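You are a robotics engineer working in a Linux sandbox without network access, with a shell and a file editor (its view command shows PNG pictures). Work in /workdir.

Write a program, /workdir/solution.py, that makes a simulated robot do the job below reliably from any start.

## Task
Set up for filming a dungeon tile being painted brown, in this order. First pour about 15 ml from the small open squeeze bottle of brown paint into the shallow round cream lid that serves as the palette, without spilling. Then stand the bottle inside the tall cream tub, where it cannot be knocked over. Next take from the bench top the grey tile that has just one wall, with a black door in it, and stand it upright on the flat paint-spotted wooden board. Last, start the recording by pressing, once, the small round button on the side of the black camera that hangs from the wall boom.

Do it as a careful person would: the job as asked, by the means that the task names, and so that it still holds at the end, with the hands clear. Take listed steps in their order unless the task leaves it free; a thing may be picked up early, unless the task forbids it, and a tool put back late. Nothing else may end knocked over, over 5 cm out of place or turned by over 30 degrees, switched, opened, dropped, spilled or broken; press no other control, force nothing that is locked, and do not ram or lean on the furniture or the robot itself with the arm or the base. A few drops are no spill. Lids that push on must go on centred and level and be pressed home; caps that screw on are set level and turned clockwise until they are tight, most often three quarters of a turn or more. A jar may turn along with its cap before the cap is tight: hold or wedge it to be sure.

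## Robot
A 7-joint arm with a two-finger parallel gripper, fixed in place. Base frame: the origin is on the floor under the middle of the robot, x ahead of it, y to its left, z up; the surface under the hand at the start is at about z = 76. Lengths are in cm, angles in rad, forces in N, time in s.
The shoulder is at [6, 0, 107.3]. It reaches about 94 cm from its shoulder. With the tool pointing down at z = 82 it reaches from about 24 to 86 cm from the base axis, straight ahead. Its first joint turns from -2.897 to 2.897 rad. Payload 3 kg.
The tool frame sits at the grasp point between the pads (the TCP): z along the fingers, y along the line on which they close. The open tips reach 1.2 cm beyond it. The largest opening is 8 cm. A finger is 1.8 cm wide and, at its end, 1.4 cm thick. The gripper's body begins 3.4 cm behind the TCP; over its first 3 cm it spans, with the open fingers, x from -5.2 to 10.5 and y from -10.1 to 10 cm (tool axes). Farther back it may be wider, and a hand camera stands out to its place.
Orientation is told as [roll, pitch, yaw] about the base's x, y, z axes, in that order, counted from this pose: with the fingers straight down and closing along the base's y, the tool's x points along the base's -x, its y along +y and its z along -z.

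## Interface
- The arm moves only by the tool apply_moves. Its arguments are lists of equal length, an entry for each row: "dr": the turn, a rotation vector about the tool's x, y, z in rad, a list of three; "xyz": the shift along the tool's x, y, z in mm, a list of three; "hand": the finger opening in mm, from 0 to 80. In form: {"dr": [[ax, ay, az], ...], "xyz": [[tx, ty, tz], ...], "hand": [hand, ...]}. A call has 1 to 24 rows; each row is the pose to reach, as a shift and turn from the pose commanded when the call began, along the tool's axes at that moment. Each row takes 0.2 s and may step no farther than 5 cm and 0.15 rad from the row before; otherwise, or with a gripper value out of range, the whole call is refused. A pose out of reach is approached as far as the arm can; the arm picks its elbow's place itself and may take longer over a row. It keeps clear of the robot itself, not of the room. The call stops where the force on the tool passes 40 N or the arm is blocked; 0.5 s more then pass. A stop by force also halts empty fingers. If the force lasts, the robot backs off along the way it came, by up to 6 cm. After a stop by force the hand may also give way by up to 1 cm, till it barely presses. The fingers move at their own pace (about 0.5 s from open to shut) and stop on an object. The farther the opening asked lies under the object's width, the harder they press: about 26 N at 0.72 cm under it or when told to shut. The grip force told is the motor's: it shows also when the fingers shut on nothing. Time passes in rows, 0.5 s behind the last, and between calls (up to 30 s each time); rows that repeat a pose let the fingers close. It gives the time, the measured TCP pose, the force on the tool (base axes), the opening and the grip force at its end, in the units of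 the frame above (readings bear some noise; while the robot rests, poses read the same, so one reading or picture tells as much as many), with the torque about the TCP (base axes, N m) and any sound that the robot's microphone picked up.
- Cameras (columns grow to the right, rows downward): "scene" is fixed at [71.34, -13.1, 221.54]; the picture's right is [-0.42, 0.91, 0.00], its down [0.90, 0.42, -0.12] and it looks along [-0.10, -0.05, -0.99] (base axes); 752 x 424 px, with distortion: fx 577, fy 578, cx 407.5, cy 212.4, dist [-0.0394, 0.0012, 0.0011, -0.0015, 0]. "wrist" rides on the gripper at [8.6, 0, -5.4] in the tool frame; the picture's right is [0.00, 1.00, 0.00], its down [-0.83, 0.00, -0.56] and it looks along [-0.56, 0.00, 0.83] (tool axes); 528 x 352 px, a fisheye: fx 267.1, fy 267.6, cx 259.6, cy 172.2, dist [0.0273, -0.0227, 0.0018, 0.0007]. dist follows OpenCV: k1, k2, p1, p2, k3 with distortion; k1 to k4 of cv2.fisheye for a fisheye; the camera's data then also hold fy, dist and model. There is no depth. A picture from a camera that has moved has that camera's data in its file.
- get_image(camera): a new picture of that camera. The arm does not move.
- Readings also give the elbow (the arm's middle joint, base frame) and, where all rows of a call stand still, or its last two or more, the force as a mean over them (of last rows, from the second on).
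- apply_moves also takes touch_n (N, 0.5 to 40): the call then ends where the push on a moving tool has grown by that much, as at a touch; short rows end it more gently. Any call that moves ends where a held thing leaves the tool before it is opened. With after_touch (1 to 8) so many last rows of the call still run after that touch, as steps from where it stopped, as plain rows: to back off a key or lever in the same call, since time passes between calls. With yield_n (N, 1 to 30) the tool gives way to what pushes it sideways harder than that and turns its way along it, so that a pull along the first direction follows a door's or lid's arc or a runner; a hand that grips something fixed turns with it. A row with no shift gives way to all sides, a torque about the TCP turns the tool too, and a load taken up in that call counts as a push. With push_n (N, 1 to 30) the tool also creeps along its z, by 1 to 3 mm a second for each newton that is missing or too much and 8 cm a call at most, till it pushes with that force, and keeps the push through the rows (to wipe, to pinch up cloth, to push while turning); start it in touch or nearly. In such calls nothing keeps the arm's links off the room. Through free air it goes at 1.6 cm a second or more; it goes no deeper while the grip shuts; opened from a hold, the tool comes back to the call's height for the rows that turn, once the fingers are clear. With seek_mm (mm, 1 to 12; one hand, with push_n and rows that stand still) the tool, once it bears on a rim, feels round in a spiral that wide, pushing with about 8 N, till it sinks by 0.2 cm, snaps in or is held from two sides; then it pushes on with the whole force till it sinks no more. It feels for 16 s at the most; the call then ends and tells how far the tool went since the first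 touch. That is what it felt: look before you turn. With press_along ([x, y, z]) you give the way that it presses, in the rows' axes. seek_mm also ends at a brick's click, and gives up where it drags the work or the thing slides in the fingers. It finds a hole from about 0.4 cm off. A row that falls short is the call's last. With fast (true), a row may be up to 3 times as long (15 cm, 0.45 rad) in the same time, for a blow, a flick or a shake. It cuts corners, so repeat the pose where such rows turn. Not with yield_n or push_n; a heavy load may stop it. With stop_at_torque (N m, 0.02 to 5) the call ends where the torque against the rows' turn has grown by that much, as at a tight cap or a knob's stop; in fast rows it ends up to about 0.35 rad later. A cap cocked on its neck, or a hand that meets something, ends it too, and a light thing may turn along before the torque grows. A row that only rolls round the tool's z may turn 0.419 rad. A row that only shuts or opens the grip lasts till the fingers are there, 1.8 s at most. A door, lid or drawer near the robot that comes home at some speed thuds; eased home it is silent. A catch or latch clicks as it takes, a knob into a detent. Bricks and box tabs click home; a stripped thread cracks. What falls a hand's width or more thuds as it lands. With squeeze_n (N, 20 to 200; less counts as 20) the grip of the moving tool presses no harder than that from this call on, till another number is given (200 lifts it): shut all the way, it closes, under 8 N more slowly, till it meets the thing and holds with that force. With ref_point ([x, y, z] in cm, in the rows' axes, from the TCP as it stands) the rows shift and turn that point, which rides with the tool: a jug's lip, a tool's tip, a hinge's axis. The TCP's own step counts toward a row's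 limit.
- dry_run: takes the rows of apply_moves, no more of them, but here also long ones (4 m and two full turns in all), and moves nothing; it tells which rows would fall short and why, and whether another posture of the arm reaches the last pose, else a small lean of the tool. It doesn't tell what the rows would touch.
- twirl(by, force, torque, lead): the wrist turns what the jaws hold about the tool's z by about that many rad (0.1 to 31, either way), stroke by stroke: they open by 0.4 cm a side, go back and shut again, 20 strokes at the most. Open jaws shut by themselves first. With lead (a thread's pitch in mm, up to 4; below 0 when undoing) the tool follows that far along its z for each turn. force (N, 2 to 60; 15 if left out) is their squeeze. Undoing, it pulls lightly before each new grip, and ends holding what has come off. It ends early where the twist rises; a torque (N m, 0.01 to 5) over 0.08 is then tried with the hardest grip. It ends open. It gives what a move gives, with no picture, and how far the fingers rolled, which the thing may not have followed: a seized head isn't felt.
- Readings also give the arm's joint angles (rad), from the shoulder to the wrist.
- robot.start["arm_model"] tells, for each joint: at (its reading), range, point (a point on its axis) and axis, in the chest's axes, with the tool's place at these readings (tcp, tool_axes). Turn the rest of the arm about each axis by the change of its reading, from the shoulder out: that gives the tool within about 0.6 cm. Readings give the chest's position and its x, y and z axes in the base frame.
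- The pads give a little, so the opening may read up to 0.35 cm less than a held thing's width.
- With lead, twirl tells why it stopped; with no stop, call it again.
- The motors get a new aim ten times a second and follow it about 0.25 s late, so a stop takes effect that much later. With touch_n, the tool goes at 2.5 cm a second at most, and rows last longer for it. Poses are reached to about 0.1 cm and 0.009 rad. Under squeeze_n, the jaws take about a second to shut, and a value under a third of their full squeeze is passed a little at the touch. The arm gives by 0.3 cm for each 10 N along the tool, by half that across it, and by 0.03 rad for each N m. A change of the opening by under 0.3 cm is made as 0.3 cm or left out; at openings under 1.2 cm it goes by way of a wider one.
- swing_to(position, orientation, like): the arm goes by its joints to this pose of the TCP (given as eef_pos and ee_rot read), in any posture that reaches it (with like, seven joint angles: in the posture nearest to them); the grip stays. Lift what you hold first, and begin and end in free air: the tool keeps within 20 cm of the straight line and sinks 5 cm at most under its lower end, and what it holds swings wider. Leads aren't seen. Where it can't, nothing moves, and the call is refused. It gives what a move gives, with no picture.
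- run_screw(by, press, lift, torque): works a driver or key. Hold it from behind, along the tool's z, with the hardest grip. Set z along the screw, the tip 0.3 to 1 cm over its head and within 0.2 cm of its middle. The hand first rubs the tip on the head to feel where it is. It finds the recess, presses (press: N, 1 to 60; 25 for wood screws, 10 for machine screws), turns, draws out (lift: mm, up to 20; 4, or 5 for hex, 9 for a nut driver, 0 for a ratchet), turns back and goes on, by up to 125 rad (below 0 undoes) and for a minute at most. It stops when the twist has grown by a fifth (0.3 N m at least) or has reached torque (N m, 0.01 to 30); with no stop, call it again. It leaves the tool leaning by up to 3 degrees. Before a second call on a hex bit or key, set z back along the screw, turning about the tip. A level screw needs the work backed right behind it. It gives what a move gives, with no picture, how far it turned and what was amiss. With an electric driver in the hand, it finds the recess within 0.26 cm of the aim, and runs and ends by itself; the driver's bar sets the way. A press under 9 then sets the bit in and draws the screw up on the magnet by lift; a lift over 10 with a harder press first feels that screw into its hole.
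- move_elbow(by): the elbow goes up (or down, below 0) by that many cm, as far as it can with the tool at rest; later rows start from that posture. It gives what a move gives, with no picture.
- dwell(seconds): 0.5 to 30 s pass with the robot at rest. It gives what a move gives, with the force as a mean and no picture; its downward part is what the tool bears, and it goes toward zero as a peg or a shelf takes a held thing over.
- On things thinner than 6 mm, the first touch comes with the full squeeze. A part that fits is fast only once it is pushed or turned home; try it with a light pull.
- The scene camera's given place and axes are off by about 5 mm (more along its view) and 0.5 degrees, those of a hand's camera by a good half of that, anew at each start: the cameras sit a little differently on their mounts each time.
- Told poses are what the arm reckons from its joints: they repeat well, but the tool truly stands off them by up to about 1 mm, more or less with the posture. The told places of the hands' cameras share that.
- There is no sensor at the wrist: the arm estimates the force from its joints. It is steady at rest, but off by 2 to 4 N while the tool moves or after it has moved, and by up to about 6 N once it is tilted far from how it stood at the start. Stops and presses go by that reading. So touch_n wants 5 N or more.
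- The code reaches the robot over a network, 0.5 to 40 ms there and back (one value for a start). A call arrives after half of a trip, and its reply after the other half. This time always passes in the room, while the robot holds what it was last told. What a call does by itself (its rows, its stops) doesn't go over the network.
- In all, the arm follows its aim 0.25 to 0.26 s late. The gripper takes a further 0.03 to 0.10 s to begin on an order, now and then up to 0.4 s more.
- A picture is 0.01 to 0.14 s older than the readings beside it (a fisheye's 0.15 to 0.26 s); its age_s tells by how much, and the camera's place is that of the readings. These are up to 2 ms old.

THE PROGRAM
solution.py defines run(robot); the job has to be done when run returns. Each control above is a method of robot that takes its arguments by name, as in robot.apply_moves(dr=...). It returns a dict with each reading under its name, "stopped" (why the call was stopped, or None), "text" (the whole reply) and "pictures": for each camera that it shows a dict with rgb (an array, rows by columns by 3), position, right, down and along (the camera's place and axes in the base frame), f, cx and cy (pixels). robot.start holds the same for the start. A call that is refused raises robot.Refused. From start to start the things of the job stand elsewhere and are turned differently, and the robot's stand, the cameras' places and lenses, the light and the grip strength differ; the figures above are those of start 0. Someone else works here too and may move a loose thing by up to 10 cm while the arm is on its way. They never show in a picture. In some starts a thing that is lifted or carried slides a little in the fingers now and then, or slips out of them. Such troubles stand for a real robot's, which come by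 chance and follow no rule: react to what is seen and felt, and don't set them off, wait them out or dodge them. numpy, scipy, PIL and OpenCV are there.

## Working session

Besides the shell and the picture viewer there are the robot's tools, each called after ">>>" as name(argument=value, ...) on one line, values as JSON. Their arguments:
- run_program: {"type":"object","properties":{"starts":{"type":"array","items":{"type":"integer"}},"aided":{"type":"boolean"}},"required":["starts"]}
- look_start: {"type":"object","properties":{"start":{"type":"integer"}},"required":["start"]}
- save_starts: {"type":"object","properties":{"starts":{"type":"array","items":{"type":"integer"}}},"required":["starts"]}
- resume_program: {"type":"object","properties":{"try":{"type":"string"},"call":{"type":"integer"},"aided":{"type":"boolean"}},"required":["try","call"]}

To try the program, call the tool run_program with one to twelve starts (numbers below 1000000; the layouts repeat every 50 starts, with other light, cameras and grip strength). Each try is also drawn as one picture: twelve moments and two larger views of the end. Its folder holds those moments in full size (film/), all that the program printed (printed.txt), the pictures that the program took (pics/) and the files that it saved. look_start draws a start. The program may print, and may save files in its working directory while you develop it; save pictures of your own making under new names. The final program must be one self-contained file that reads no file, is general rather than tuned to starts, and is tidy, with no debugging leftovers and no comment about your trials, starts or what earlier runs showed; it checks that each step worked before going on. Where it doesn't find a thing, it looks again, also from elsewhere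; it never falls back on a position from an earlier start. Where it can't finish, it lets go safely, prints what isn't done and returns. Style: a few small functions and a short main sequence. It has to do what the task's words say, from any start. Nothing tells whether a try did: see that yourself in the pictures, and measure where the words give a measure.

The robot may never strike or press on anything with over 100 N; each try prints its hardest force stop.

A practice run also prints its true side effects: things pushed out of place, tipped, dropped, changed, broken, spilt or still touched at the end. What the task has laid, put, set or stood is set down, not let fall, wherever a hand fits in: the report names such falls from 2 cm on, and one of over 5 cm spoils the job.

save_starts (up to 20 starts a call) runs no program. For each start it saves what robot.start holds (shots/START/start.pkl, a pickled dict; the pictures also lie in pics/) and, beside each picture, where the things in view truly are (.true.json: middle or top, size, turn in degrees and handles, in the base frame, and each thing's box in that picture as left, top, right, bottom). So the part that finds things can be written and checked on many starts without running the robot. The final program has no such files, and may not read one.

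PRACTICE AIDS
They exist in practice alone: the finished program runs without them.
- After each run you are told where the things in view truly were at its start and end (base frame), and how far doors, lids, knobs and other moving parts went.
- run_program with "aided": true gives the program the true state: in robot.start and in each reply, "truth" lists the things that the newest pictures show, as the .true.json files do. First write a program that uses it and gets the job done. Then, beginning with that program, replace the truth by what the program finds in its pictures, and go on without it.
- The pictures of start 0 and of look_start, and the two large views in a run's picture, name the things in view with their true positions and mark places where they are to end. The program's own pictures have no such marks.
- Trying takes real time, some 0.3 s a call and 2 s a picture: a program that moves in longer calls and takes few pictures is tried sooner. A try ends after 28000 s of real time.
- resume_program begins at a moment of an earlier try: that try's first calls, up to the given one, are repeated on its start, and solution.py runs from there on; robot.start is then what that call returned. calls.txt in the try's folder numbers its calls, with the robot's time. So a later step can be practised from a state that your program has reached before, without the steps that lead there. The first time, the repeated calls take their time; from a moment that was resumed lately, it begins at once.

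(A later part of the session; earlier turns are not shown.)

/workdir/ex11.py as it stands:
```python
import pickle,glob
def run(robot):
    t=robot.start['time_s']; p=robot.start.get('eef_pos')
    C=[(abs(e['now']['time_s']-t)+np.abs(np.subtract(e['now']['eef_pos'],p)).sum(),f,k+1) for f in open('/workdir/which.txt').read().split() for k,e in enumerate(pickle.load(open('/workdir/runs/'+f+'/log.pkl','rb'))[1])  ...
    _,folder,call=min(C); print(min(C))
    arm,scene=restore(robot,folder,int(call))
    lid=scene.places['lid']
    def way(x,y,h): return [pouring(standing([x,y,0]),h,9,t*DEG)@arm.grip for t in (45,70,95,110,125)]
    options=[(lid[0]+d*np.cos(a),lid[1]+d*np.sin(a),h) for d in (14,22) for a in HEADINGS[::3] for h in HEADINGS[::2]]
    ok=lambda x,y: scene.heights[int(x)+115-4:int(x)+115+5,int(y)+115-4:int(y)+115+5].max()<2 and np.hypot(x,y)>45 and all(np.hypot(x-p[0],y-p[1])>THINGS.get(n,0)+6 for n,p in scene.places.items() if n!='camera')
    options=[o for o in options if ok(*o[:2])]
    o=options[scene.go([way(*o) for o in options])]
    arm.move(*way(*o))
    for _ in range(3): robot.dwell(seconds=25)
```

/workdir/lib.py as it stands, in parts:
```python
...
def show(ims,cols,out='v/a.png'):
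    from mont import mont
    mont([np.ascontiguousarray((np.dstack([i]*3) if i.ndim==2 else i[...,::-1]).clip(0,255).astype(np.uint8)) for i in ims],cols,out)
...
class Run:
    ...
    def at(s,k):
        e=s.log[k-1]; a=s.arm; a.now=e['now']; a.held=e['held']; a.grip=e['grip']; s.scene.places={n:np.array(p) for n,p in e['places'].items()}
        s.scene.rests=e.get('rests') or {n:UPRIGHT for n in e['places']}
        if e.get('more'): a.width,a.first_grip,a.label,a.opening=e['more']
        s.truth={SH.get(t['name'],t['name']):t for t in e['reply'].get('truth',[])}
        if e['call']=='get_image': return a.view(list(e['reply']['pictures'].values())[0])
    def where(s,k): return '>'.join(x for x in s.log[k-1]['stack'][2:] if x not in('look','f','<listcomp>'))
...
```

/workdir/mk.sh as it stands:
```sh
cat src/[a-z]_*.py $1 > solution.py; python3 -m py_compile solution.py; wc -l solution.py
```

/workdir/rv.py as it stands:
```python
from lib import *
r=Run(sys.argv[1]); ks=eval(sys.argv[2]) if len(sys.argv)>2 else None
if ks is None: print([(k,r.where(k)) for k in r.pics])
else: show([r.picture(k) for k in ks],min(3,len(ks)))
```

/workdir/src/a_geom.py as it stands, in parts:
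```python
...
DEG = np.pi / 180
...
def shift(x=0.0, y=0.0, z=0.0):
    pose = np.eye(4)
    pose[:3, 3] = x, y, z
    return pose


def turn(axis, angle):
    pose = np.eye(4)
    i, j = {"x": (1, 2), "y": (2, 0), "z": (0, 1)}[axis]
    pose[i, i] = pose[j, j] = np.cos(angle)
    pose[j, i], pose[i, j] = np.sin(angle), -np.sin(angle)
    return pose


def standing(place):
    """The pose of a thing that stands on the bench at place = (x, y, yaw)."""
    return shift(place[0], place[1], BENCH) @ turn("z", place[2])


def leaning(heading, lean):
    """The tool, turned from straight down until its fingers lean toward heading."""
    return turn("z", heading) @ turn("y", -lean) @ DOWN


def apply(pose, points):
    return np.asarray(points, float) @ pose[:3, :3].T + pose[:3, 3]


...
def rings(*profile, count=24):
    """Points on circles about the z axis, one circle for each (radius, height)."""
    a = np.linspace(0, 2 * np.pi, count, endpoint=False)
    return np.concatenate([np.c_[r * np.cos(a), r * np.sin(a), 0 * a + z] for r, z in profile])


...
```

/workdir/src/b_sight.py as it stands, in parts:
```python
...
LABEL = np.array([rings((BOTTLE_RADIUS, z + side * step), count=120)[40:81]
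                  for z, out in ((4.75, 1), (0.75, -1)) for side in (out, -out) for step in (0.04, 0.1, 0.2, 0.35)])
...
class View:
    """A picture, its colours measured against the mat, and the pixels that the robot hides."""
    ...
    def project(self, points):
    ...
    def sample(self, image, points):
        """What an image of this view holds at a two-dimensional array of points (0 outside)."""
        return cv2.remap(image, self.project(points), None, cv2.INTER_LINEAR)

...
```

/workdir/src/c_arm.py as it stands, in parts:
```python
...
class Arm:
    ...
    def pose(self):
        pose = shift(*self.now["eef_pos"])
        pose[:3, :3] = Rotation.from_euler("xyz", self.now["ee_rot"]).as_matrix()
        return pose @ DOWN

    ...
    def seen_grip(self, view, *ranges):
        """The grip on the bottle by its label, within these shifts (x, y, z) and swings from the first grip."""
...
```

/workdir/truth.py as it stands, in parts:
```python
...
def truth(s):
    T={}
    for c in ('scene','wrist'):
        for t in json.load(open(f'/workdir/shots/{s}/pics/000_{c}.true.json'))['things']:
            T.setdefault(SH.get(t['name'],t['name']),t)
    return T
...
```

View /workdir/v/a.png

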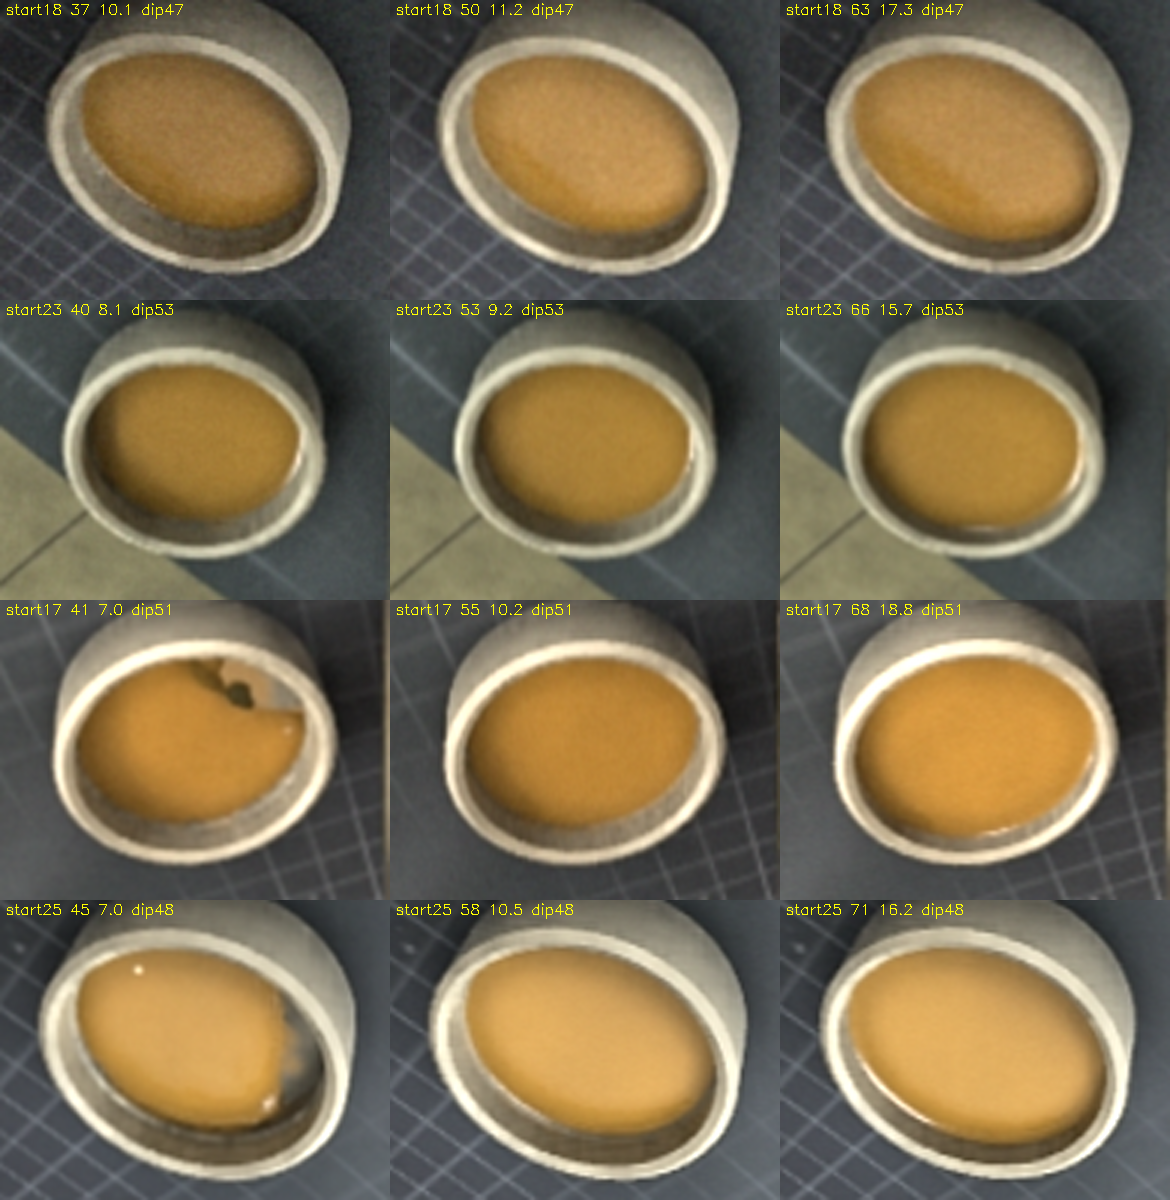

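```bash
cd /workdir && export OMP_NUM_THREADS=1 OPENBLAS_NUM_THREADS=1; cat dev_restore.py; for r in 039_start18 039_start23; do python rv.py $r | tr ')' '\n' | grep -v "watch\|survey\|stow\|tile\|button" | tr '\n' ' '; echo; done; echo "039_start18 039_start23" > which.txt; sh mk.sh "dev_restore.py ex11.py"
```

```text
import pickle
def restore(robot,folder,call):
    st,log,extra=pickle.load(open('/workdir/runs/'+folder+'/log.pkl','rb'))
    now=robot.start; robot.start=st; arm=Arm(robot); scene=Scene(arm); e=log[call-1]
    arm.now=now if 'eef_pos' in now else e['now']
    scene.heights,scene.cups=extra; scene.places={n:np.array(p) for n,p in e['places'].items()}; arm.held,arm.grip=e['held'],e['grip']
    scene.rests=e.get('rests') or {n:UPRIGHT for n in e['places']}; arm.width=arm.now['finger_gap']
    if e.get('more'): arm.width,arm.first_grip,arm.label,_=e['more']
    arm.opening=0 if arm.held else arm.now['finger_gap']
    return arm,scene
, (16, 'pour>attempt>pour_portion>hold_bottle>take>reach>confirm' , (18, 'pour>attempt>pour_portion>hold_bottle>take>confirm' , (21, 'pour>attempt>pour_portion>hold_bottle>take' , (26, 'pour>attempt>pour_portion>reach>confirm' , (37, 'pour>attempt>inspect' , (39, 'pour>attempt>pour_portion>reach>confirm' , (50, 'pour>attempt>inspect' , (52, 'pour>attempt>pour_portion>reach>confirm' , (63, 'pour>attempt>inspect' ] 
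, (16, 'pour>attempt>pour_portion>hold_bottle>take>reach>confirm' , (18, 'pour>attempt>pour_portion>hold_bottle>take>confirm' , (21, 'pour>attempt>pour_portion>hold_bottle>take' , (29, 'pour>attempt>pour_portion>reach>confirm' , (40, 'pour>attempt>inspect' , (42, 'pour>attempt>pour_portion>reach>confirm' , (53, 'pour>attempt>inspect' , (55, 'pour>attempt>pour_portion>reach>confirm' , (66, 'pour>attempt>inspect' ] 
1287 solution.py
```

>>> resume_program(try="039_start18", call=26)

```text
start 18: the program ran to its end; ended at 154 s after 7 calls; force stops 0; side effects: spilled 44 ml or g; earth stone is still touched; something was spilt; picture: runs/041_start18/film.png
truly, at the start (base frame, cm): earth stone paint bottle middle [70.5, 16.8, 81.1], turned 21.0 degrees; palette lid middle [78.1, -0.2, 76.9], turned 102.0 degrees; cream mixing tub middle [81.2, 42.9, 80.0], turned -92.0 degrees; single doorway tile middle [53.9, 41.7, 78.9], turned -167.0 degrees; drying board middle [60.0, 3.0, 76.3], turned -106.0 degrees
truly, at the end (base frame, cm): earth stone paint bottle middle [62.3, -18.8, 88.4], turned -52.0 degrees; palette lid middle [78.1, -0.2, 76.9], turned 102.0 degrees; cream mixing tub middle [81.2, 42.9, 80.0], turned -92.0 degrees; single doorway tile middle [53.9, 41.7, 78.9], turned -167.0 degrees; drying board middle [60.0, 3.0, 76.3], turned -106.0 degrees; used paper towel middle [83.8, -16.6, 76.4], its own corners [[87.6, -7.3, 76.9], [74.0, -17.2, 76.0], [80.2, -26.0, 76.4], [93.6, -16.1, 76.3]], 100% lying open; overhead camera middle [80.3, 4.0, 102.7], turned to -35.0 degrees (shut -35.0, open 35.0); corner doorway tile middle [88.9, 5.2, 78.9], turned -155.0 degrees; fine paint brush middle [95.3, -5.1, 76.3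], turned 131.0 degrees; castle grey paint bottle cap middle [105.4, -7.1, 87.5], turned -105.0 degrees; castle grey paint bottle middle [105.4, -7.1, 81.2], turned -105.0 degrees
truly, parts that move: overhead camera turns from -35 (shut) to 35 (open) degrees: -35 at the start, -35 to -35 on the way, -35 at the end
(np.float64(0.049999999999995826), '039_start18', 26)
```

>>> resume_program(try="039_start18", call=37)

```text
start 18: the program ran to its end; ended at 178 s after 7 calls; force stops 0; side effects: spilled 34 ml or g; earth stone is still touched; something was spilt; picture: runs/042_start18/film.png
truly, at the start (base frame, cm): earth stone paint bottle middle [70.5, 16.8, 81.1], turned 21.0 degrees; palette lid middle [78.1, -0.2, 76.9], turned 102.0 degrees; cream mixing tub middle [81.2, 42.9, 80.0], turned -92.0 degrees; single doorway tile middle [53.9, 41.7, 78.9], turned -167.0 degrees; drying board middle [60.0, 3.0, 76.3], turned -106.0 degrees
truly, at the end (base frame, cm): earth stone paint bottle middle [62.5, -18.7, 88.4], turned -51.0 degrees; palette lid middle [78.1, -0.2, 76.9], turned 102.0 degrees; cream mixing tub middle [81.2, 42.9, 80.0], turned -92.0 degrees; single doorway tile middle [53.9, 41.7, 78.9], turned -167.0 degrees; drying board middle [60.0, 3.0, 76.3], turned -106.0 degrees; used paper towel middle [83.8, -16.6, 76.4], its own corners [[87.6, -7.3, 76.9], [74.0, -17.2, 76.0], [80.2, -26.0, 76.4], [93.6, -16.1, 76.3]], 100% lying open; overhead camera middle [80.3, 4.0, 102.7], turned to -35.0 degrees (shut -35.0, open 35.0); corner doorway tile middle [88.9, 5.2, 78.9], turned -155.0 degrees; fine paint brush middle [95.3, -5.1, 76.3], turned 131.0 degrees; castle grey paint bottle cap middle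 [105.4, -7.1, 87.5], turned -105.0 degrees; castle grey paint bottle middle [105.4, -7.1, 81.2], turned -105.0 degrees
truly, parts that move: overhead camera turns from -35 (shut) to 35 (open) degrees: -35 at the start, -35 to -35 on the way, -35 at the end
(np.float64(0.06000000000000627), '039_start18', 37)
```

>>> resume_program(try="039_start18", call=50)

```text
start 18: the program ran to its end; ended at 206 s after 7 calls; force stops 0; side effects: spilled 30 ml or g; earth stone is still touched; something was spilt; picture: runs/043_start18/film.png
truly, at the start (base frame, cm): earth stone paint bottle middle [70.5, 16.8, 81.1], turned 21.0 degrees; palette lid middle [78.1, -0.2, 76.9], turned 102.0 degrees; cream mixing tub middle [81.2, 42.9, 80.0], turned -92.0 degrees; single doorway tile middle [53.9, 41.7, 78.9], turned -167.0 degrees; drying board middle [60.0, 3.0, 76.3], turned -106.0 degrees
truly, at the end (base frame, cm): earth stone paint bottle middle [62.6, -18.7, 88.4], turned -52.0 degrees; palette lid middle [78.1, -0.2, 76.9], turned 102.0 degrees; cream mixing tub middle [81.2, 42.9, 80.0], turned -92.0 degrees; single doorway tile middle [53.9, 41.7, 78.9], turned -167.0 degrees; drying board middle [60.0, 3.0, 76.3], turned -106.0 degrees; used paper towel middle [83.8, -16.6, 76.4], its own corners [[87.6, -7.3, 76.9], [74.0, -17.2, 76.0], [80.2, -26.0, 76.4], [93.6, -16.1, 76.3]], 100% lying open; overhead camera middle [80.3, 4.0, 102.7], turned to -35.0 degrees (shut -35.0, open 35.0); corner doorway tile middle [88.9, 5.2, 78.9], turned -155.0 degrees; fine paint brush middle [95.3, -5.1, 76.3], turned 131.0 degrees; castle grey paint bottle cap middle [105.4, -7.1, 87.5], turned -105.0 degrees; castle grey paint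 bottle middle [105.4, -7.1, 81.2], turned -105.0 degrees
truly, parts that move: overhead camera turns from -35 (shut) to 35 (open) degrees: -35 at the start, -35 to -35 on the way, -35 at the end
(np.float64(0.04000000000001025), '039_start18', 50)
```

>>> resume_program(try="039_start18", call=63)

```text
start 18: the program ran to its end; ended at 238 s after 7 calls; force stops 0; side effects: spilled 28 ml or g; earth stone is still touched; something was spilt; picture: runs/044_start18/film.png
truly, at the start (base frame, cm): earth stone paint bottle middle [70.5, 16.8, 81.1], turned 21.0 degrees; palette lid middle [78.1, -0.2, 76.9], turned 102.0 degrees; cream mixing tub middle [81.2, 42.9, 80.0], turned -92.0 degrees; single doorway tile middle [53.9, 41.7, 78.9], turned -167.0 degrees; drying board middle [60.0, 3.0, 76.3], turned -106.0 degrees
truly, at the end (base frame, cm): earth stone paint bottle middle [62.6, -18.8, 88.4], turned -51.0 degrees; palette lid middle [78.1, -0.2, 76.9], turned 102.0 degrees; cream mixing tub middle [81.2, 42.9, 80.0], turned -92.0 degrees; single doorway tile middle [53.9, 41.7, 78.9], turned -167.0 degrees; drying board middle [60.0, 3.0, 76.3], turned -106.0 degrees; used paper towel middle [83.8, -16.6, 76.4], its own corners [[87.6, -7.3, 76.9], [74.0, -17.2, 76.0], [80.2, -26.0, 76.4], [93.6, -16.1, 76.3]], 100% lying open; overhead camera middle [80.3, 4.0, 102.7], turned to -35.0 degrees (shut -35.0, open 35.0); corner doorway tile middle [88.9, 5.2, 78.9], turned -155.0 degrees; fine paint brush middle [95.3, -5.1, 76.3], turned 131.0 degrees; castle grey paint bottle cap middle [105.4, -7.1, 87.5], turned -105.0 degrees; castle grey paint bottle middle [105.4, -7.1, 81.2], turned -105.0 degrees
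truly, parts that move: overhead camera turns from -35 (shut) to 35 (open) degrees: -35 at the start, -35 to -35 on the way, -35 at the end
(np.float64(0.039999999999986935), '039_start18', 63)
```

>>> resume_program(try="039_start23", call=29)

```text
start 23: the program ran to its end; ended at 160 s after 7 calls; force stops 0; side effects: spilled 44 ml or g; earth stone is still touched; something was spilt; picture: runs/045_start23/film.png
truly, at the start (base frame, cm): earth stone paint bottle middle [79.5, 26.5, 81.1], turned -171.0 degrees; palette lid middle [71.6, -5.8, 76.9], turned 4.0 degrees; cream mixing tub middle [61.3, 33.0, 80.0], turned -48.0 degrees; single doorway tile middle [76.9, 16.4, 78.9], turned -100.0 degrees; drying board middle [64.0, 11.1, 76.3], turned -34.0 degrees; overhead camera middle [83.9, 7.5, 102.7], turned to -35.0 degrees (shut -35.0, open 35.0)
truly, at the end (base frame, cm): earth stone paint bottle middle [71.1, -17.4, 88.4], turned -56.0 degrees; palette lid middle [71.6, -5.8, 76.9], turned 4.0 degrees; cream mixing tub middle [61.3, 33.0, 80.0], turned -48.0 degrees; single doorway tile middle [76.9, 16.4, 78.9], turned -100.0 degrees; drying board middle [64.0, 11.1, 76.3], turned -34.0 degrees; used paper towel middle [87.4, -13.0, 76.4], its own corners [[91.2, -3.7, 76.9], [77.6, -13.6, 76.0], [83.7, -22.4, 76.4], [97.1, -12.6, 76.3]], 100% lying open; overhead camera middle [83.9, 7.5, 102.7], turned to -35.0 degrees (shut -35.0, open 35.0); fine paint brush middle [98.9, -1.5, 76.3], turned 131.0 degrees; corner doorway tile middle [92.4, 8.7, 78.9], turned -155.0 degrees; castle grey paint bottle cap middle [108.9, -3.5, 87.5], turned -105.0 degrees; castle grey paint bottle middle [108.9, -3.5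, 81.2], turned -105.0 degrees
truly, parts that move: overhead camera turns from -35 (shut) to 35 (open) degrees: -35 at the start, -35 to -35 on the way, -35 at the end
(np.float64(0.1399999999999899), '039_start23', 29)
```

>>> resume_program(try="039_start23", call=40)

```text
start 23: the program ran to its end; ended at 185 s after 7 calls; force stops 0; side effects: spilled 35 ml or g; earth stone is still touched; something was spilt; picture: runs/046_start23/film.png
truly, at the start (base frame, cm): earth stone paint bottle middle [79.5, 26.5, 81.1], turned -171.0 degrees; palette lid middle [71.6, -5.8, 76.9], turned 4.0 degrees; cream mixing tub middle [61.3, 33.0, 80.0], turned -48.0 degrees; single doorway tile middle [76.9, 16.4, 78.9], turned -100.0 degrees; drying board middle [64.0, 11.1, 76.3], turned -34.0 degrees; overhead camera middle [83.9, 7.5, 102.7], turned to -35.0 degrees (shut -35.0, open 35.0)
truly, at the end (base frame, cm): earth stone paint bottle middle [71.6, -16.8, 88.3], turned -55.0 degrees; palette lid middle [71.6, -5.8, 76.9], turned 4.0 degrees; cream mixing tub middle [61.3, 33.0, 80.0], turned -48.0 degrees; single doorway tile middle [76.9, 16.4, 78.9], turned -100.0 degrees; drying board middle [64.0, 11.1, 76.3], turned -34.0 degrees; used paper towel middle [87.4, -13.0, 76.4], its own corners [[91.2, -3.7, 76.9], [77.6, -13.6, 76.0], [83.7, -22.4, 76.4], [97.1, -12.6, 76.3]], 100% lying open; overhead camera middle [83.9, 7.5, 102.7], turned to -35.0 degrees (shut -35.0, open 35.0); fine paint brush middle [98.9, -1.5, 76.3], turned 131.0 degrees; corner doorway tile middle [92.4, 8.7, 78.9], turned -155.0 degrees; castle grey paint bottle cap middle [108.9, -3.5, 87.5], turned -105.0 degrees; castle grey paint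 bottle middle [108.9, -3.5, 81.2], turned -105.0 degrees
truly, parts that move: overhead camera turns from -35 (shut) to 35 (open) degrees: -35 at the start, -35 to -35 on the way, -35 at the end
(np.float64(0.11999999999999966), '039_start23', 40)
```

>>> resume_program(try="039_start23", call=53)

```text
start 23: the program ran to its end; ended at 213 s after 7 calls; force stops 0; side effects: spilled 30 ml or g; earth stone is still touched; something was spilt; picture: runs/047_start23/film.png
truly, at the start (base frame, cm): earth stone paint bottle middle [79.5, 26.5, 81.1], turned -171.0 degrees; palette lid middle [71.6, -5.8, 76.9], turned 4.0 degrees; cream mixing tub middle [61.3, 33.0, 80.0], turned -48.0 degrees; single doorway tile middle [76.9, 16.4, 78.9], turned -100.0 degrees; drying board middle [64.0, 11.1, 76.3], turned -34.0 degrees; overhead camera middle [83.9, 7.5, 102.7], turned to -35.0 degrees (shut -35.0, open 35.0)
truly, at the end (base frame, cm): earth stone paint bottle middle [71.6, -16.8, 88.3], turned -55.0 degrees; palette lid middle [71.6, -5.8, 76.9], turned 4.0 degrees; cream mixing tub middle [61.3, 33.0, 80.0], turned -48.0 degrees; single doorway tile middle [76.9, 16.4, 78.9], turned -100.0 degrees; drying board middle [64.0, 11.1, 76.3], turned -34.0 degrees; used paper towel middle [87.4, -13.0, 76.4], its own corners [[91.2, -3.7, 76.9], [77.6, -13.6, 76.0], [83.7, -22.4, 76.4], [97.1, -12.6, 76.3]], 100% lying open; overhead camera middle [83.9, 7.5, 102.7], turned to -35.0 degrees (shut -35.0, open 35.0); fine paint brush middle [98.9, -1.5, 76.3], turned 131.0 degrees; corner doorway tile middle [92.4, 8.7, 78.9], turned -155.0 degrees; castle grey paint bottle cap middle [108.9, -3.5, 87.5], turned -105.0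 degrees; castle grey paint bottle middle [108.9, -3.5, 81.2], turned -105.0 degrees
truly, parts that move: overhead camera turns from -35 (shut) to 35 (open) degrees: -35 at the start, -35 to -35 on the way, -35 at the end
(np.float64(0.11999999999999034), '039_start23', 53)
```

>>> resume_program(try="039_start23", call=66)

```text
start 23: the program ran to its end; ended at 242 s after 7 calls; force stops 0; side effects: spilled 27 ml or g; earth stone is still touched; something was spilt; picture: runs/048_start23/film.png
truly, at the start (base frame, cm): earth stone paint bottle middle [79.5, 26.5, 81.1], turned -171.0 degrees; palette lid middle [71.6, -5.8, 76.9], turned 4.0 degrees; cream mixing tub middle [61.3, 33.0, 80.0], turned -48.0 degrees; single doorway tile middle [76.9, 16.4, 78.9], turned -100.0 degrees; drying board middle [64.0, 11.1, 76.3], turned -34.0 degrees; overhead camera middle [83.9, 7.5, 102.7], turned to -35.0 degrees (shut -35.0, open 35.0)
truly, at the end (base frame, cm): earth stone paint bottle middle [71.5, -16.8, 88.3], turned -55.0 degrees; palette lid middle [71.6, -5.8, 76.9], turned 4.0 degrees; cream mixing tub middle [61.3, 33.0, 80.0], turned -48.0 degrees; single doorway tile middle [76.9, 16.4, 78.9], turned -100.0 degrees; drying board middle [64.0, 11.1, 76.3], turned -34.0 degrees; used paper towel middle [87.4, -13.0, 76.4], its own corners [[91.2, -3.7, 76.9], [77.6, -13.6, 76.0], [83.7, -22.4, 76.4], [97.1, -12.6, 76.3]], 100% lying open; overhead camera middle [83.9, 7.5, 102.7], turned to -35.0 degrees (shut -35.0, open 35.0); fine paint brush middle [98.9, -1.5, 76.3], turned 131.0 degrees; corner doorway tile middle [92.4, 8.7, 78.9], turned -155.0 degrees; castle grey paint bottle cap middle [108.9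, -3.5, 87.5], turned -105.0 degrees; castle grey paint bottle middle [108.9, -3.5, 81.2], turned -105.0 degrees
truly, parts that move: overhead camera turns from -35 (shut) to 35 (open) degrees: -35 at the start, -35 to -35 on the way, -35 at the end
(np.float64(0.039999999999995595), '039_start23', 66)
```

```bash
cd /workdir && export OMP_NUM_THREADS=1 OPENBLAS_NUM_THREADS=1; cat > t59.py <<'E'
from lib import *
r=Run(sys.argv[1])
for k in r.pics:
    if 'pour' in r.where(k):
        r.at(k); t=r.truth.get('bottle',{})
        if r.arm.held:
            P=r.arm.pose@np.linalg.inv(r.arm.grip)
            sw=Rotation.from_matrix((np.linalg.inv(r.arm.first_grip)@r.arm.grip)[:3,:3]).as_rotvec()[1]/DEG
            print(k,r.where(k)[-25:],f"t {r.arm.now['time_s']:.0f} est {np.degrees(np.arccos(P[2,2])):.1f} true {t.get('tilt')} swing {sw:.1f}",(np.array(t.get('centre',0))-apply(P,(0,0,5.05))).round(1))
        else: print(k,r.where(k)[-25:])
E
python t59.py 039_start27; cut -c1-900 runs/039_start27/printed.txt; python rv.py 039_start21 | tr ')' '\n' | grep  "inspect\|portion>reach" | tr '\n' ' '
```

```text
17 bottle>take>reach>confirm
19 >hold_bottle>take>confirm
22 _portion>hold_bottle>take
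40 our_portion>reach>confirm t 93 est 41.8 true 35 swing -0.0 [-0.6  0.6 -0.8]
42 ttempt>pour_portion>watch t 96 est 77.4 true 80 swing 11.3 [-0.   0.3 -0.5]
45 ttempt>pour_portion>watch t 103 est 85.9 true 89 swing 11.3 [-0.   0.3 -0.4]
47 ttempt>pour_portion>watch t 108 est 85.7 true 89 swing 11.6 [-0.   0.3 -0.4]
51 pour>attempt>inspect t 118 est 42.0 true 45 swing 11.5 [-0.3  0.3 -0.3]
56 our_portion>reach>confirm t 127 est 41.9 true 42 swing 11.4 [-0.1 -0.5 -0.5]
58 ttempt>pour_portion>watch t 131 est 78.9 true 80 swing 14.8 [ 0.2  0.  -0.5]
61 ttempt>pour_portion>watch t 137 est 87.8 true 91 swing 16.7 [ 0.2 -0.  -0.5]
63 ttempt>pour_portion>watch t 142 est 88.0 true 91 swing 16.5 [ 0.2 -0.  -0.5]
67 pour>attempt>inspect t 153 est 41.9 true 40 swing 16.5 [-0.1 -0.4 -0.6]
dim bottle [ 0.02 -0.19  0.  ] 0.37 | follow [ 0.7 -0.1  0.   0. ] -0.42 | follow [ 0.  -0.1  0.1 11.3] -0.44 | SLID bottle 42 [-0.4 -0.   0.4  2.6] | (85.8) | ml 2.8 | tight | follow [ 0.  -0.2  0.1 14.8] -0.57 | MOVED paper towel on the roll [74.2 43.6 89.8]->[80.7 46.2 89.9] tilt None call 58 | MOVED paper towel on the roll [80.7 46.2 89.9]->[74.2 43.6 89.8] tilt None call 61 | MOVED paper towel on the roll [74.2 43.6 89.8]->[80.7 46.2 89.9] tilt None call 61 | MOVED paper towel on the roll [80.7 46.2 89.9]->[74.2 43.6 89.8] tilt None call 63 | MOVED paper towel on the roll [74.2 43.6 89.8]->[80.7 46.2 89.9] tilt None call 63 | (88.1) | SLID bottle 67 [-0.5  0.   0.5 -1.9] | MOVED paper towel on the roll [80.7 46.2 89.9]->[74.2 43.6 89.8] tilt None call 67 | follow [ 0.  -0.2  0.1 20.5] -0.55 | ml 18.2 | regrip | dim bottle [-0.19 -0.15  0.  ] 0.37 | follow [0.8 0.  0.1 0. ] -0.38 | f
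, (27, 'pour>attempt>pour_portion>reach>confirm' , (38, 'pour>attempt>inspect' , (51, 'stow>inspect' , (74, '<lambda>>attempt>move_tile>inspect' , (75, '<lambda>>attempt>move_tile>inspect' 
```

```bash
cd /workdir && export OMP_NUM_THREADS=1 OPENBLAS_NUM_THREADS=1; python rv.py 039_start27 "[17,19,22,40,45,51,56,61,67]"; grep -n "slide\|confirm" runs/039_start27/notes.txt | head -24 | tr '\n' ';'
```

```text
1:confirm bottle [-0.23  0.1   0.  ] 0.51;2:confirm bottle [ 0.02 -0.19  0.  ] 0.37;4:slide [ 0.74 -0.05  0.02  0.  ] -0.42;7:slide [ 0.   -0.14  0.13 11.32] -0.44;9:confirm lid [ 0.25 -0.08  0.  ] 0.76;13:slide [ 0.   -0.13  0.15 11.34] -0.54;14:confirm lid [0.   0.05 0.  ] 0.68;16:slide [ 0.   -0.13  0.17 11.64] -0.56;17:confirm lid [0.09 0.04 0.  ] 0.57;19:slide [ 0.   -0.13  0.15 11.54] -0.56;20:confirm lid [0. 0. 0.] 0.58;23:slide [ 0.   -0.13  0.14 11.4 ] -0.43;24:confirm lid [-0.07 -0.08  0.  ] 0.77;29:slide [ 0.   -0.22  0.06 14.81] -0.57;31:confirm lid [0.   0.21 0.  ] 0.76;35:slide [ 0.   -0.19  0.1  16.67] -0.58;36:confirm lid [-0.15  0.02  0.  ] 0.76;40:slide [ 0.   -0.18  0.13 16.52] -0.59;41:confirm lid [ 0.12 -0.33  0.  ] 0.65;45:slide [ 0.   -0.18  0.12 16.49] -0.59;46:confirm lid [-0.01  0.11  0.  ] 0.68;51:slide [ 0.   -0.2   0.09 20.53] -0.55;53:confirm lid [0.11 0.18 0.  ] 0.79;60:confirm bottle [-0.07  1.34  0.  ] 0.44;
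```

View /workdir/v/a.png

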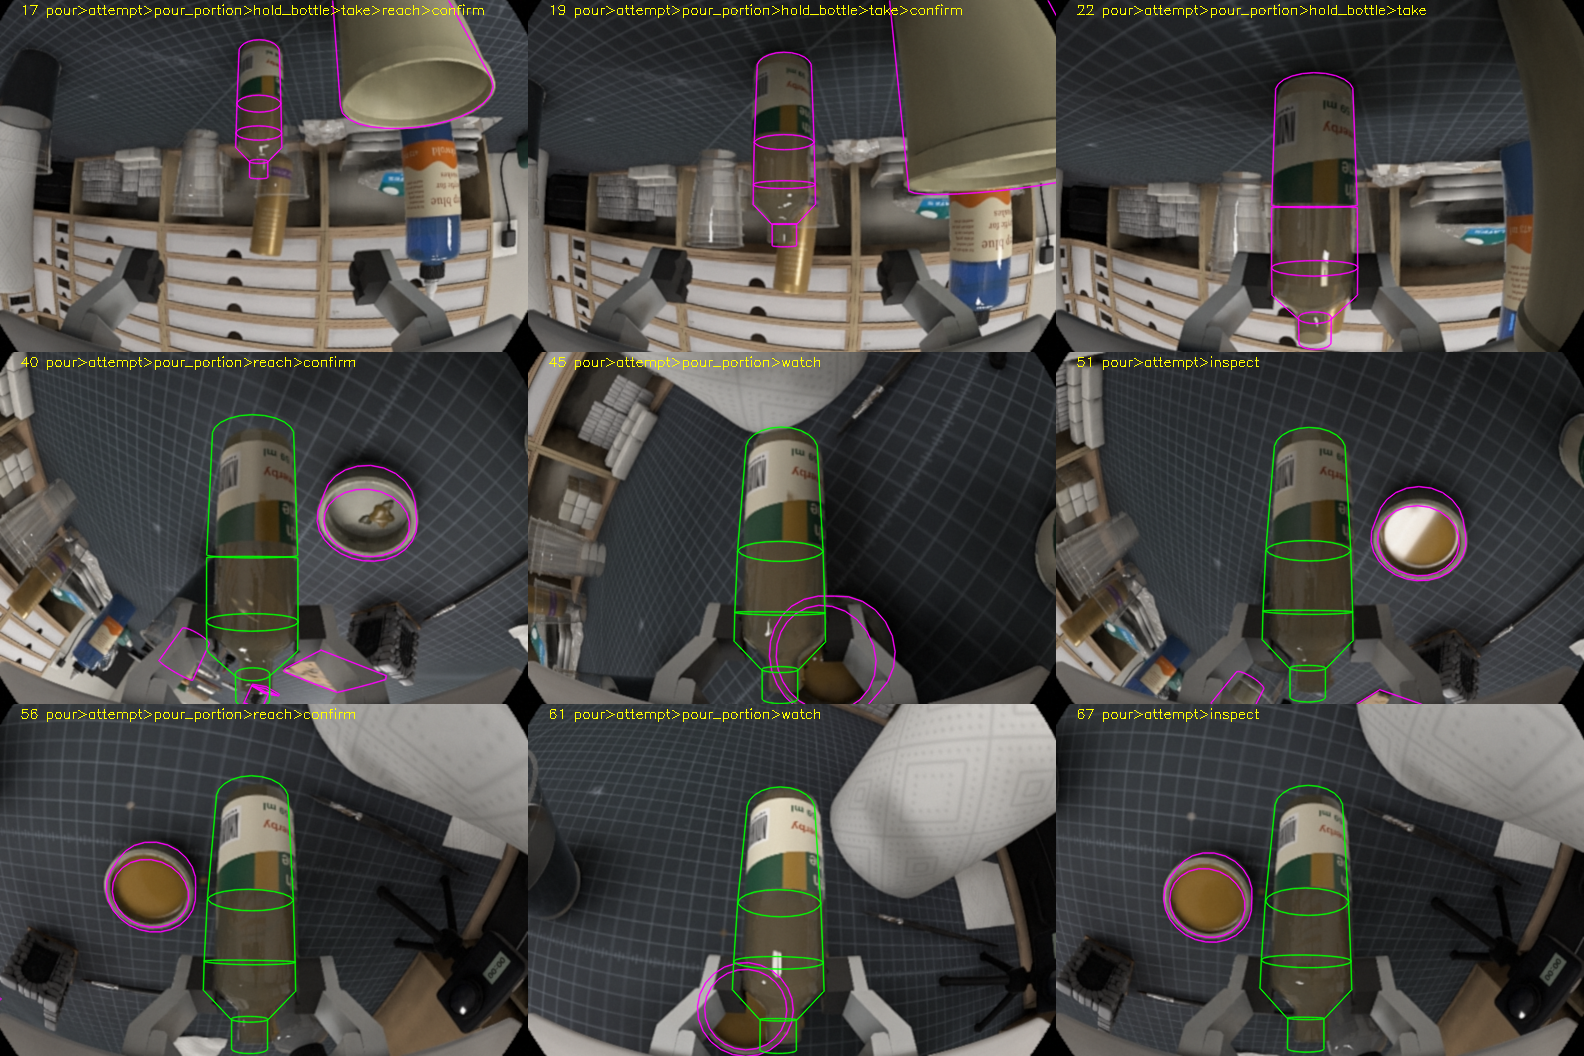

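```bash
cd /workdir && export OMP_NUM_THREADS=1 OPENBLAS_NUM_THREADS=1; cat > t60.py <<'E'
from lib import *
for f in sorted(g for a in sys.argv[1:] for g in glob.glob(f'runs/{a}*')):
    r=Run(f[5:]); o=[]
    for k in r.pics:
        if r.where(k).endswith('hold_bottle>take'):
            v=r.at(k); t=r.truth.get('bottle'); T=r.arm.pose; h=np.arctan2(T[1,2],T[0,2]); R=turn('z',h)[:3,:3]
            g=r.log[k]['grip']; est=(T@np.linalg.inv(g))
            true=R.T@(T[:3,3]-t['centre']); e=R.T@(T[:3,3]-apply(est,(0,0,5.05)))
            ks=[j for j in r.pics if j<k][-2:]
            errs=[(R.T@(np.r_[r.log[j]['places']['bottle'][:2],81.05]-t['centre']))[:2].round(2).tolist() for j in ks]
            o.append(f"true {true.round(2)} est {e.round(2)} looks {errs} tilt {t['tilt']} gap {r.arm.now['finger_gap']}")
    print(f[5:],*o,r.arm.misplaced.round(2))
E
python t60.py 035 039
```

```text
035_start13 true [-0.87 -0.08  2.89] est [-0.89 -0.    2.93] looks [[-0.31, 0.06], [-0.82, -0.08]] tilt 1 gap 3.09 [-0.06  0.06 -0.5 ]
035_start17 true [-0.09  0.11  2.9 ] est [-0.31 -0.    2.83] looks [[-0.12, 0.12], [-0.06, 0.12]] tilt 2 gap 3.03 [-0.12 -0.21  0.06]
035_start18 true [-0.15  0.16  2.9 ] est [-0.11 -0.    2.87] looks [[-0.16, 0.13], [-0.18, 0.14]] tilt 1 gap 3.09 true [-0.22  0.12  2.96] est [-0.22 -0.01  2.95] looks [[-0.17, 0.22], [-0.12, 0.17]] tilt 0 gap 3.08 true [-0.68  0.07  2.83] est [-0.65 -0.    2.83] looks [[-0.42, 0.13], [-0.67, 0.06]] tilt 1 gap 3.07 [ 0.26 -0.04 -0.13]
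035_start19 true [-0.03 -0.03  2.93] est [-0.04  0.02  2.92] looks [[-0.13, -0.05], [-0.02, 0.0]] tilt 1 gap 3.0 [0.17 0.2  0.15]
035_start2 true [-0.16  0.04  2.9 ] est [-0.17  0.    2.93] looks [[-0.36, 0.04], [-0.19, 0.02]] tilt 1 gap 3.11 [-0.26  0.11 -0.31]
035_start8 true [-0.46 -0.01  2.96] est [-0.24  0.    3.1 ] looks [[-0.46, -0.04], [-0.45, -0.01]] tilt 1 gap 3.1 true [-0.56  0.04  2.89] est [-0.41 -0.    3.06] looks [[-0.52, 0.07], [-0.52, 0.07]] tilt 1 gap 2.99 [ 0.5  -0.02 -0.53]
039_start18 true [-0.13  0.1   2.88] est [-0.1  -0.    2.87] looks [[-0.01, 0.32], [-0.04, 0.07]] tilt 0 gap 3.11 [ 0.26 -0.04 -0.13]
039_start20 true [-0.06 -0.04  2.98] est [-0.29 -0.    3.01] looks [[-0.07, -0.04], [-0.03, 0.03]] tilt 1 gap 3.06 [-0.13  0.02  0.15]
039_start21 true [0.24 0.04 2.92] est [0.02 0.01 2.97] looks [[0.34, 0.04], [0.23, 0.01]] tilt 0 gap 3.1 [-0.14  0.36 -0.23]
039_start22 [ 0.48  0.59 -0.31]
039_start23 true [-0.28 -0.01  2.91] est [-0.31  0.01  3.05] looks [[-0.31, 0.07], [-0.27, 0.04]] tilt 1 gap 3.11 [ 0.27 -0.23 -0.44]
039_start25 true [ 0.13 -0.17  2.97] est [-0.03  0.01  3.01] looks [[0.3, -0.25], [0.15, -0.23]] tilt 0 gap 3.1 [-0.11 -0.16  0.34]
039_start26 true [-0.05  0.04  2.93] est [-0.01 -0.    2.86] looks [[-0.05, 0.11], [-0.02, 0.04]] tilt 1 gap 3.0 [ 0.36  0.04 -0.36]
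039_start27 true [-0.31  0.    2.86] est [ 0.75 -0.01  2.96] looks [[-0.26, 0.26], [-0.34, 0.09]] tilt 1 gap 2.99 true [-0.37 -0.06  3.  ] est [0.77 0.   3.05] looks [[-0.19, -0.03], [-0.42, -0.01]] tilt 0 gap 3.01 [0.33 0.24 0.14]
```

```bash
cd /workdir && export OMP_NUM_THREADS=1 OPENBLAS_NUM_THREADS=1; cat > t61.py <<'E'
from lib import *
ims=[]
for f,k in (('039_start27',22),('039_start21',None),('039_start20',None)):
    r=Run(f); k=k or [k for k in r.pics if r.where(k).endswith('hold_bottle>take')][0]
    v=r.at(k); t=r.truth['bottle']; T=r.arm.pose; h=np.arctan2(T[1,2],T[0,2])
    B=standing([*t['centre'][:2],h]); 
    im=cv2.resize((v.rgb*2.2).clip(0,255),None,fx=3,fy=3,interpolation=cv2.INTER_CUBIC)
    for P,col in ((B,(0,255,0)),(T@np.linalg.inv(r.log[k]['grip']),(255,0,255))):
        for z in (0.75,4.75,0):
            for u in v.project(apply(P,rings((1.6,z),count=120)[40:81:4])): cv2.circle(im,(int(u[0]*3+1),int(u[1]*3+1)),1,col,-1)
    ims.append(im[150:750,580:1000])
    for x in np.arange(-1.2,1.3,0.3):
        P=B@shift(x); c=np.log(v.sample(v.rgb,apply(P,LABEL))+8).reshape(2,2,-1,3); up,lo=c[:,0]-c[:,1]
        print(f'{x:.1f}: {np.tanh(2.5*up@(1,-1,0)).mean():.2f} {np.tanh(2.5*lo@(0.5,0,-1)).mean():.2f}',end=' | ')
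    print()
show(ims,3)
E
python t61.py
```

```text
-1.2: 0.30 0.47 | -0.9: 0.30 0.24 | -0.6: 0.29 0.12 | -0.3: 0.28 0.24 | 0.0: 0.27 0.24 | 0.3: 0.26 0.07 | 0.6: 0.23 0.04 | 0.9: 0.21 0.01 | 1.2: 0.18 0.12 | 
-1.2: 0.11 -0.17 | -0.9: 0.22 -0.15 | -0.6: 0.36 0.01 | -0.3: 0.49 0.10 | 0.0: 0.66 0.41 | 0.3: 0.72 0.64 | 0.6: 0.71 0.20 | 0.9: 0.62 -0.10 | 1.2: 0.50 0.03 | 
-1.2: 0.16 -0.29 | -0.9: 0.20 -0.27 | -0.6: 0.24 0.07 | -0.3: 0.31 -0.02 | 0.0: 0.36 0.19 | 0.3: 0.40 0.61 | 0.6: 0.40 0.28 | 0.9: 0.38 0.01 | 1.2: 0.34 -0.02 | 
```

View /workdir/v/a.png

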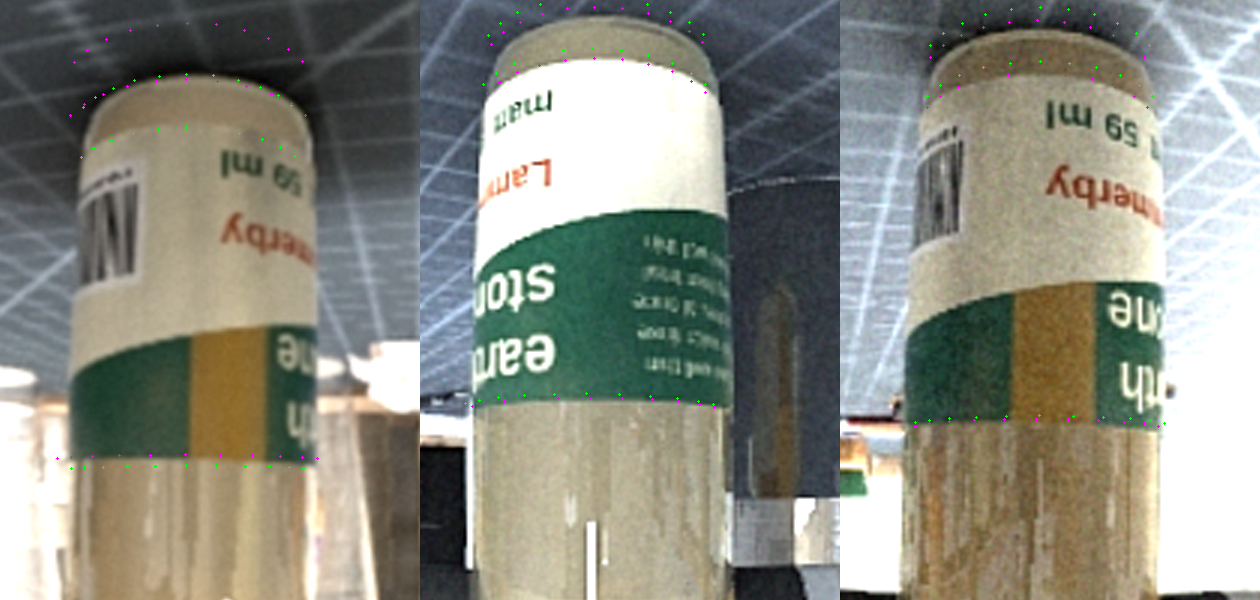

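```bash
cd /workdir && export OMP_NUM_THREADS=1 OPENBLAS_NUM_THREADS=1; cat > t62.py <<'E'
from lib import *
note=brief=lambda *a:None
import lib; lib.note=lib.brief=note
W=[(0.5,0,-1),(0.75,0,-1),(1,0,-1),(1,-0.5,-0.6),(1,-0.6,-0.8)]
E={w:([],[]) for w in W}
for f in sorted(g for a in sys.argv[1:] for g in glob.glob(f'runs/{a}*')):
    r=Run(f[5:]); ks=[k for k in r.pics if r.where(k).endswith('hold_bottle>take') or (r.log[k-1]['held']=='bottle' and r.log[k-1]['args']['camera']=='wrist')]
    V={k:(r.at(k),r.arm.now,r.truth.get('bottle')) for k in ks}; row=[]
    for w in W:
        def label(self,bottle):
            c=np.log(self.sample(self.rgb,apply(bottle,LABEL))+8).reshape(2,2,-1,3); up,lo=c[:,0]-c[:,1]
            return np.tanh(2.5*np.r_[up@(1,-1,0),lo@w]).mean()
        View.label=label; a=r.arm; ex=[]; et=[]
        for k in ks:
            v,a.now,t=V[k]; T=a.pose
            if t is None: continue
            if r.where(k).endswith('hold_bottle>take'):
                h=np.arctan2(T[1,2],T[0,2]); a.first_grip=a.grip=shift(z=8)@leaning(0,np.arccos(-T[2,2]))
                a.first_grip=a.grip=a.seen_grip(v,np.arange(-1.2,1.3,0.2),(-0.15,0.15),np.arange(-0.3,0.4,0.1),[0])
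                ex.append((turn('z',h)[:3,:3].T@(apply(T@np.linalg.inv(a.grip),(0,0,5.05))-t['centre']))[0])
            elif ex and 'watch' in r.where(k) and 'pour' in r.where(k):
                a.grip=a.seen_grip(v,[0],(-0.15,0.15),np.arange(-0.4,1.5,0.2),np.arange(-9,40,3)*DEG)
                et.append(np.degrees(np.arccos((T@np.linalg.inv(a.grip))[2,2]))-t['tilt'])
        E[w][0].extend(ex); E[w][1].extend(et)
        if et: row.append(f"{np.round(ex,2)} {np.mean(et):.1f}±{np.std(et):.1f}")
    print(f[5:],' | '.join(row),flush=True)
for w,(a,b) in E.items(): print(w,np.mean(a).round(2),np.std(a).round(2),np.mean(b).round(2),np.std(b).round(2))
E
python t62.py 035 034 > o1.txt 2>&1 & python t62.py 039 > o2.txt 2>&1; wait; cat o1.txt o2.txt
```

```text
034_start11 
034_start13 
034_start14 
034_start15 
034_start16 
034_start8 
035_start13 [0.05] 0.9±0.2 | [0.03] 0.9±0.2 | [0.03] -2.2±6.8 | [0.03] 0.8±0.2 | [0.04] 0.9±0.2
035_start17 [0.21] 1.7±0.3 | [0.21] 1.6±0.3 | [0.22] 1.7±0.3 | [0.22] 1.7±0.3 | [0.22] 1.7±0.3
035_start18 [-0.05  0.01 -0.03] 0.3±0.7 | [-0.04  0.02 -0.03] 0.3±0.7 | [-0.04  0.03 -0.02] 0.3±0.7 | [-0.04  0.02 -0.03] 0.3±0.7 | [-0.05  0.02 -0.04] 0.3±0.7
035_start19 [0.01] -0.4±0.7 | [0.02] -0.3±0.7 | [0.04] -0.3±0.7 | [0.02] -0.3±0.7 | [0.02] -0.3±0.7
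035_start2 [0.02] 0.1±0.4 | [0.03] 0.1±0.3 | [0.05] -0.0±0.3 | [0.04] 0.1±0.3 | [0.02] 0.1±0.3
035_start8 [-0.21 -0.15] 0.8±0.2 | [-0.2  -0.16] 0.7±0.2 | [-0.18 -0.15] -0.9±1.9 | [-0.17 -0.16] 0.7±0.2 | [-0.2  -0.16] 0.8±0.2
(0.5, 0, -1) 0.0 0.12 0.56 0.85
(0.75, 0, -1) 0.01 0.11 0.54 0.83
(1, 0, -1) 0.02 0.11 -0.07 2.86
(1, -0.5, -0.6) 0.01 0.11 0.54 0.83
(1, -0.6, -0.8) 0.01 0.12 0.55 0.84
039_start18 [-0.02] 0.2±0.2 | [-0.01] 0.2±0.2 | [-0.01] 0.2±0.2 | [-0.01] 0.2±0.2 | [-0.02] 0.2±0.2
039_start20 [0.27] 0.8±0.2 | [0.27] 0.7±0.2 | [0.27] 0.6±0.2 | [0.27] 0.7±0.2 | [0.26] 0.7±0.2
039_start21 [0.2] 0.4±0.2 | [0.2] 0.4±0.2 | [0.21] 0.4±0.2 | [0.2] 0.4±0.2 | [0.2] 0.4±0.2
039_start22 
039_start23 [0.04] 0.9±0.2 | [0.08] 1.1±0.2 | [0.07] 1.0±0.2 | [0.07] 1.1±0.2 | [0.04] 0.9±0.2
039_start25 [0.16] 1.1±0.3 | [0.17] 1.2±0.3 | [0.18] 1.2±0.3 | [0.18] 1.2±0.3 | [0.16] 1.1±0.3
039_start26 [-0.01] -0.2±0.4 | [-0.01] -0.3±0.4 | [0.01] -0.4±0.4 | [0.01] -0.3±0.4 | [-0.01] -0.2±0.4
039_start27 [-1.07 -1.14] -3.1±0.2 | [ 0.08 -0.37] 2.5±0.2 | [0.14 0.13] 2.5±0.2 | [ 0.1  -0.37] 2.5±0.2 | [-1.06 -1.13] -3.1±0.2
(0.5, 0, -1) -0.2 0.53 0.15 1.28
(0.75, 0, -1) 0.05 0.19 0.85 0.81
(1, 0, -1) 0.13 0.09 0.81 0.82
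(1, -0.5, -0.6) 0.06 0.19 0.85 0.8
(1, -0.6, -0.8) -0.19 0.53 0.14 1.28
```

```bash
cd /workdir && echo "039_start21 039_start27" > which.txt; sh mk.sh "dev_restore.py ex11.py"
```

```text
1287 solution.py
```

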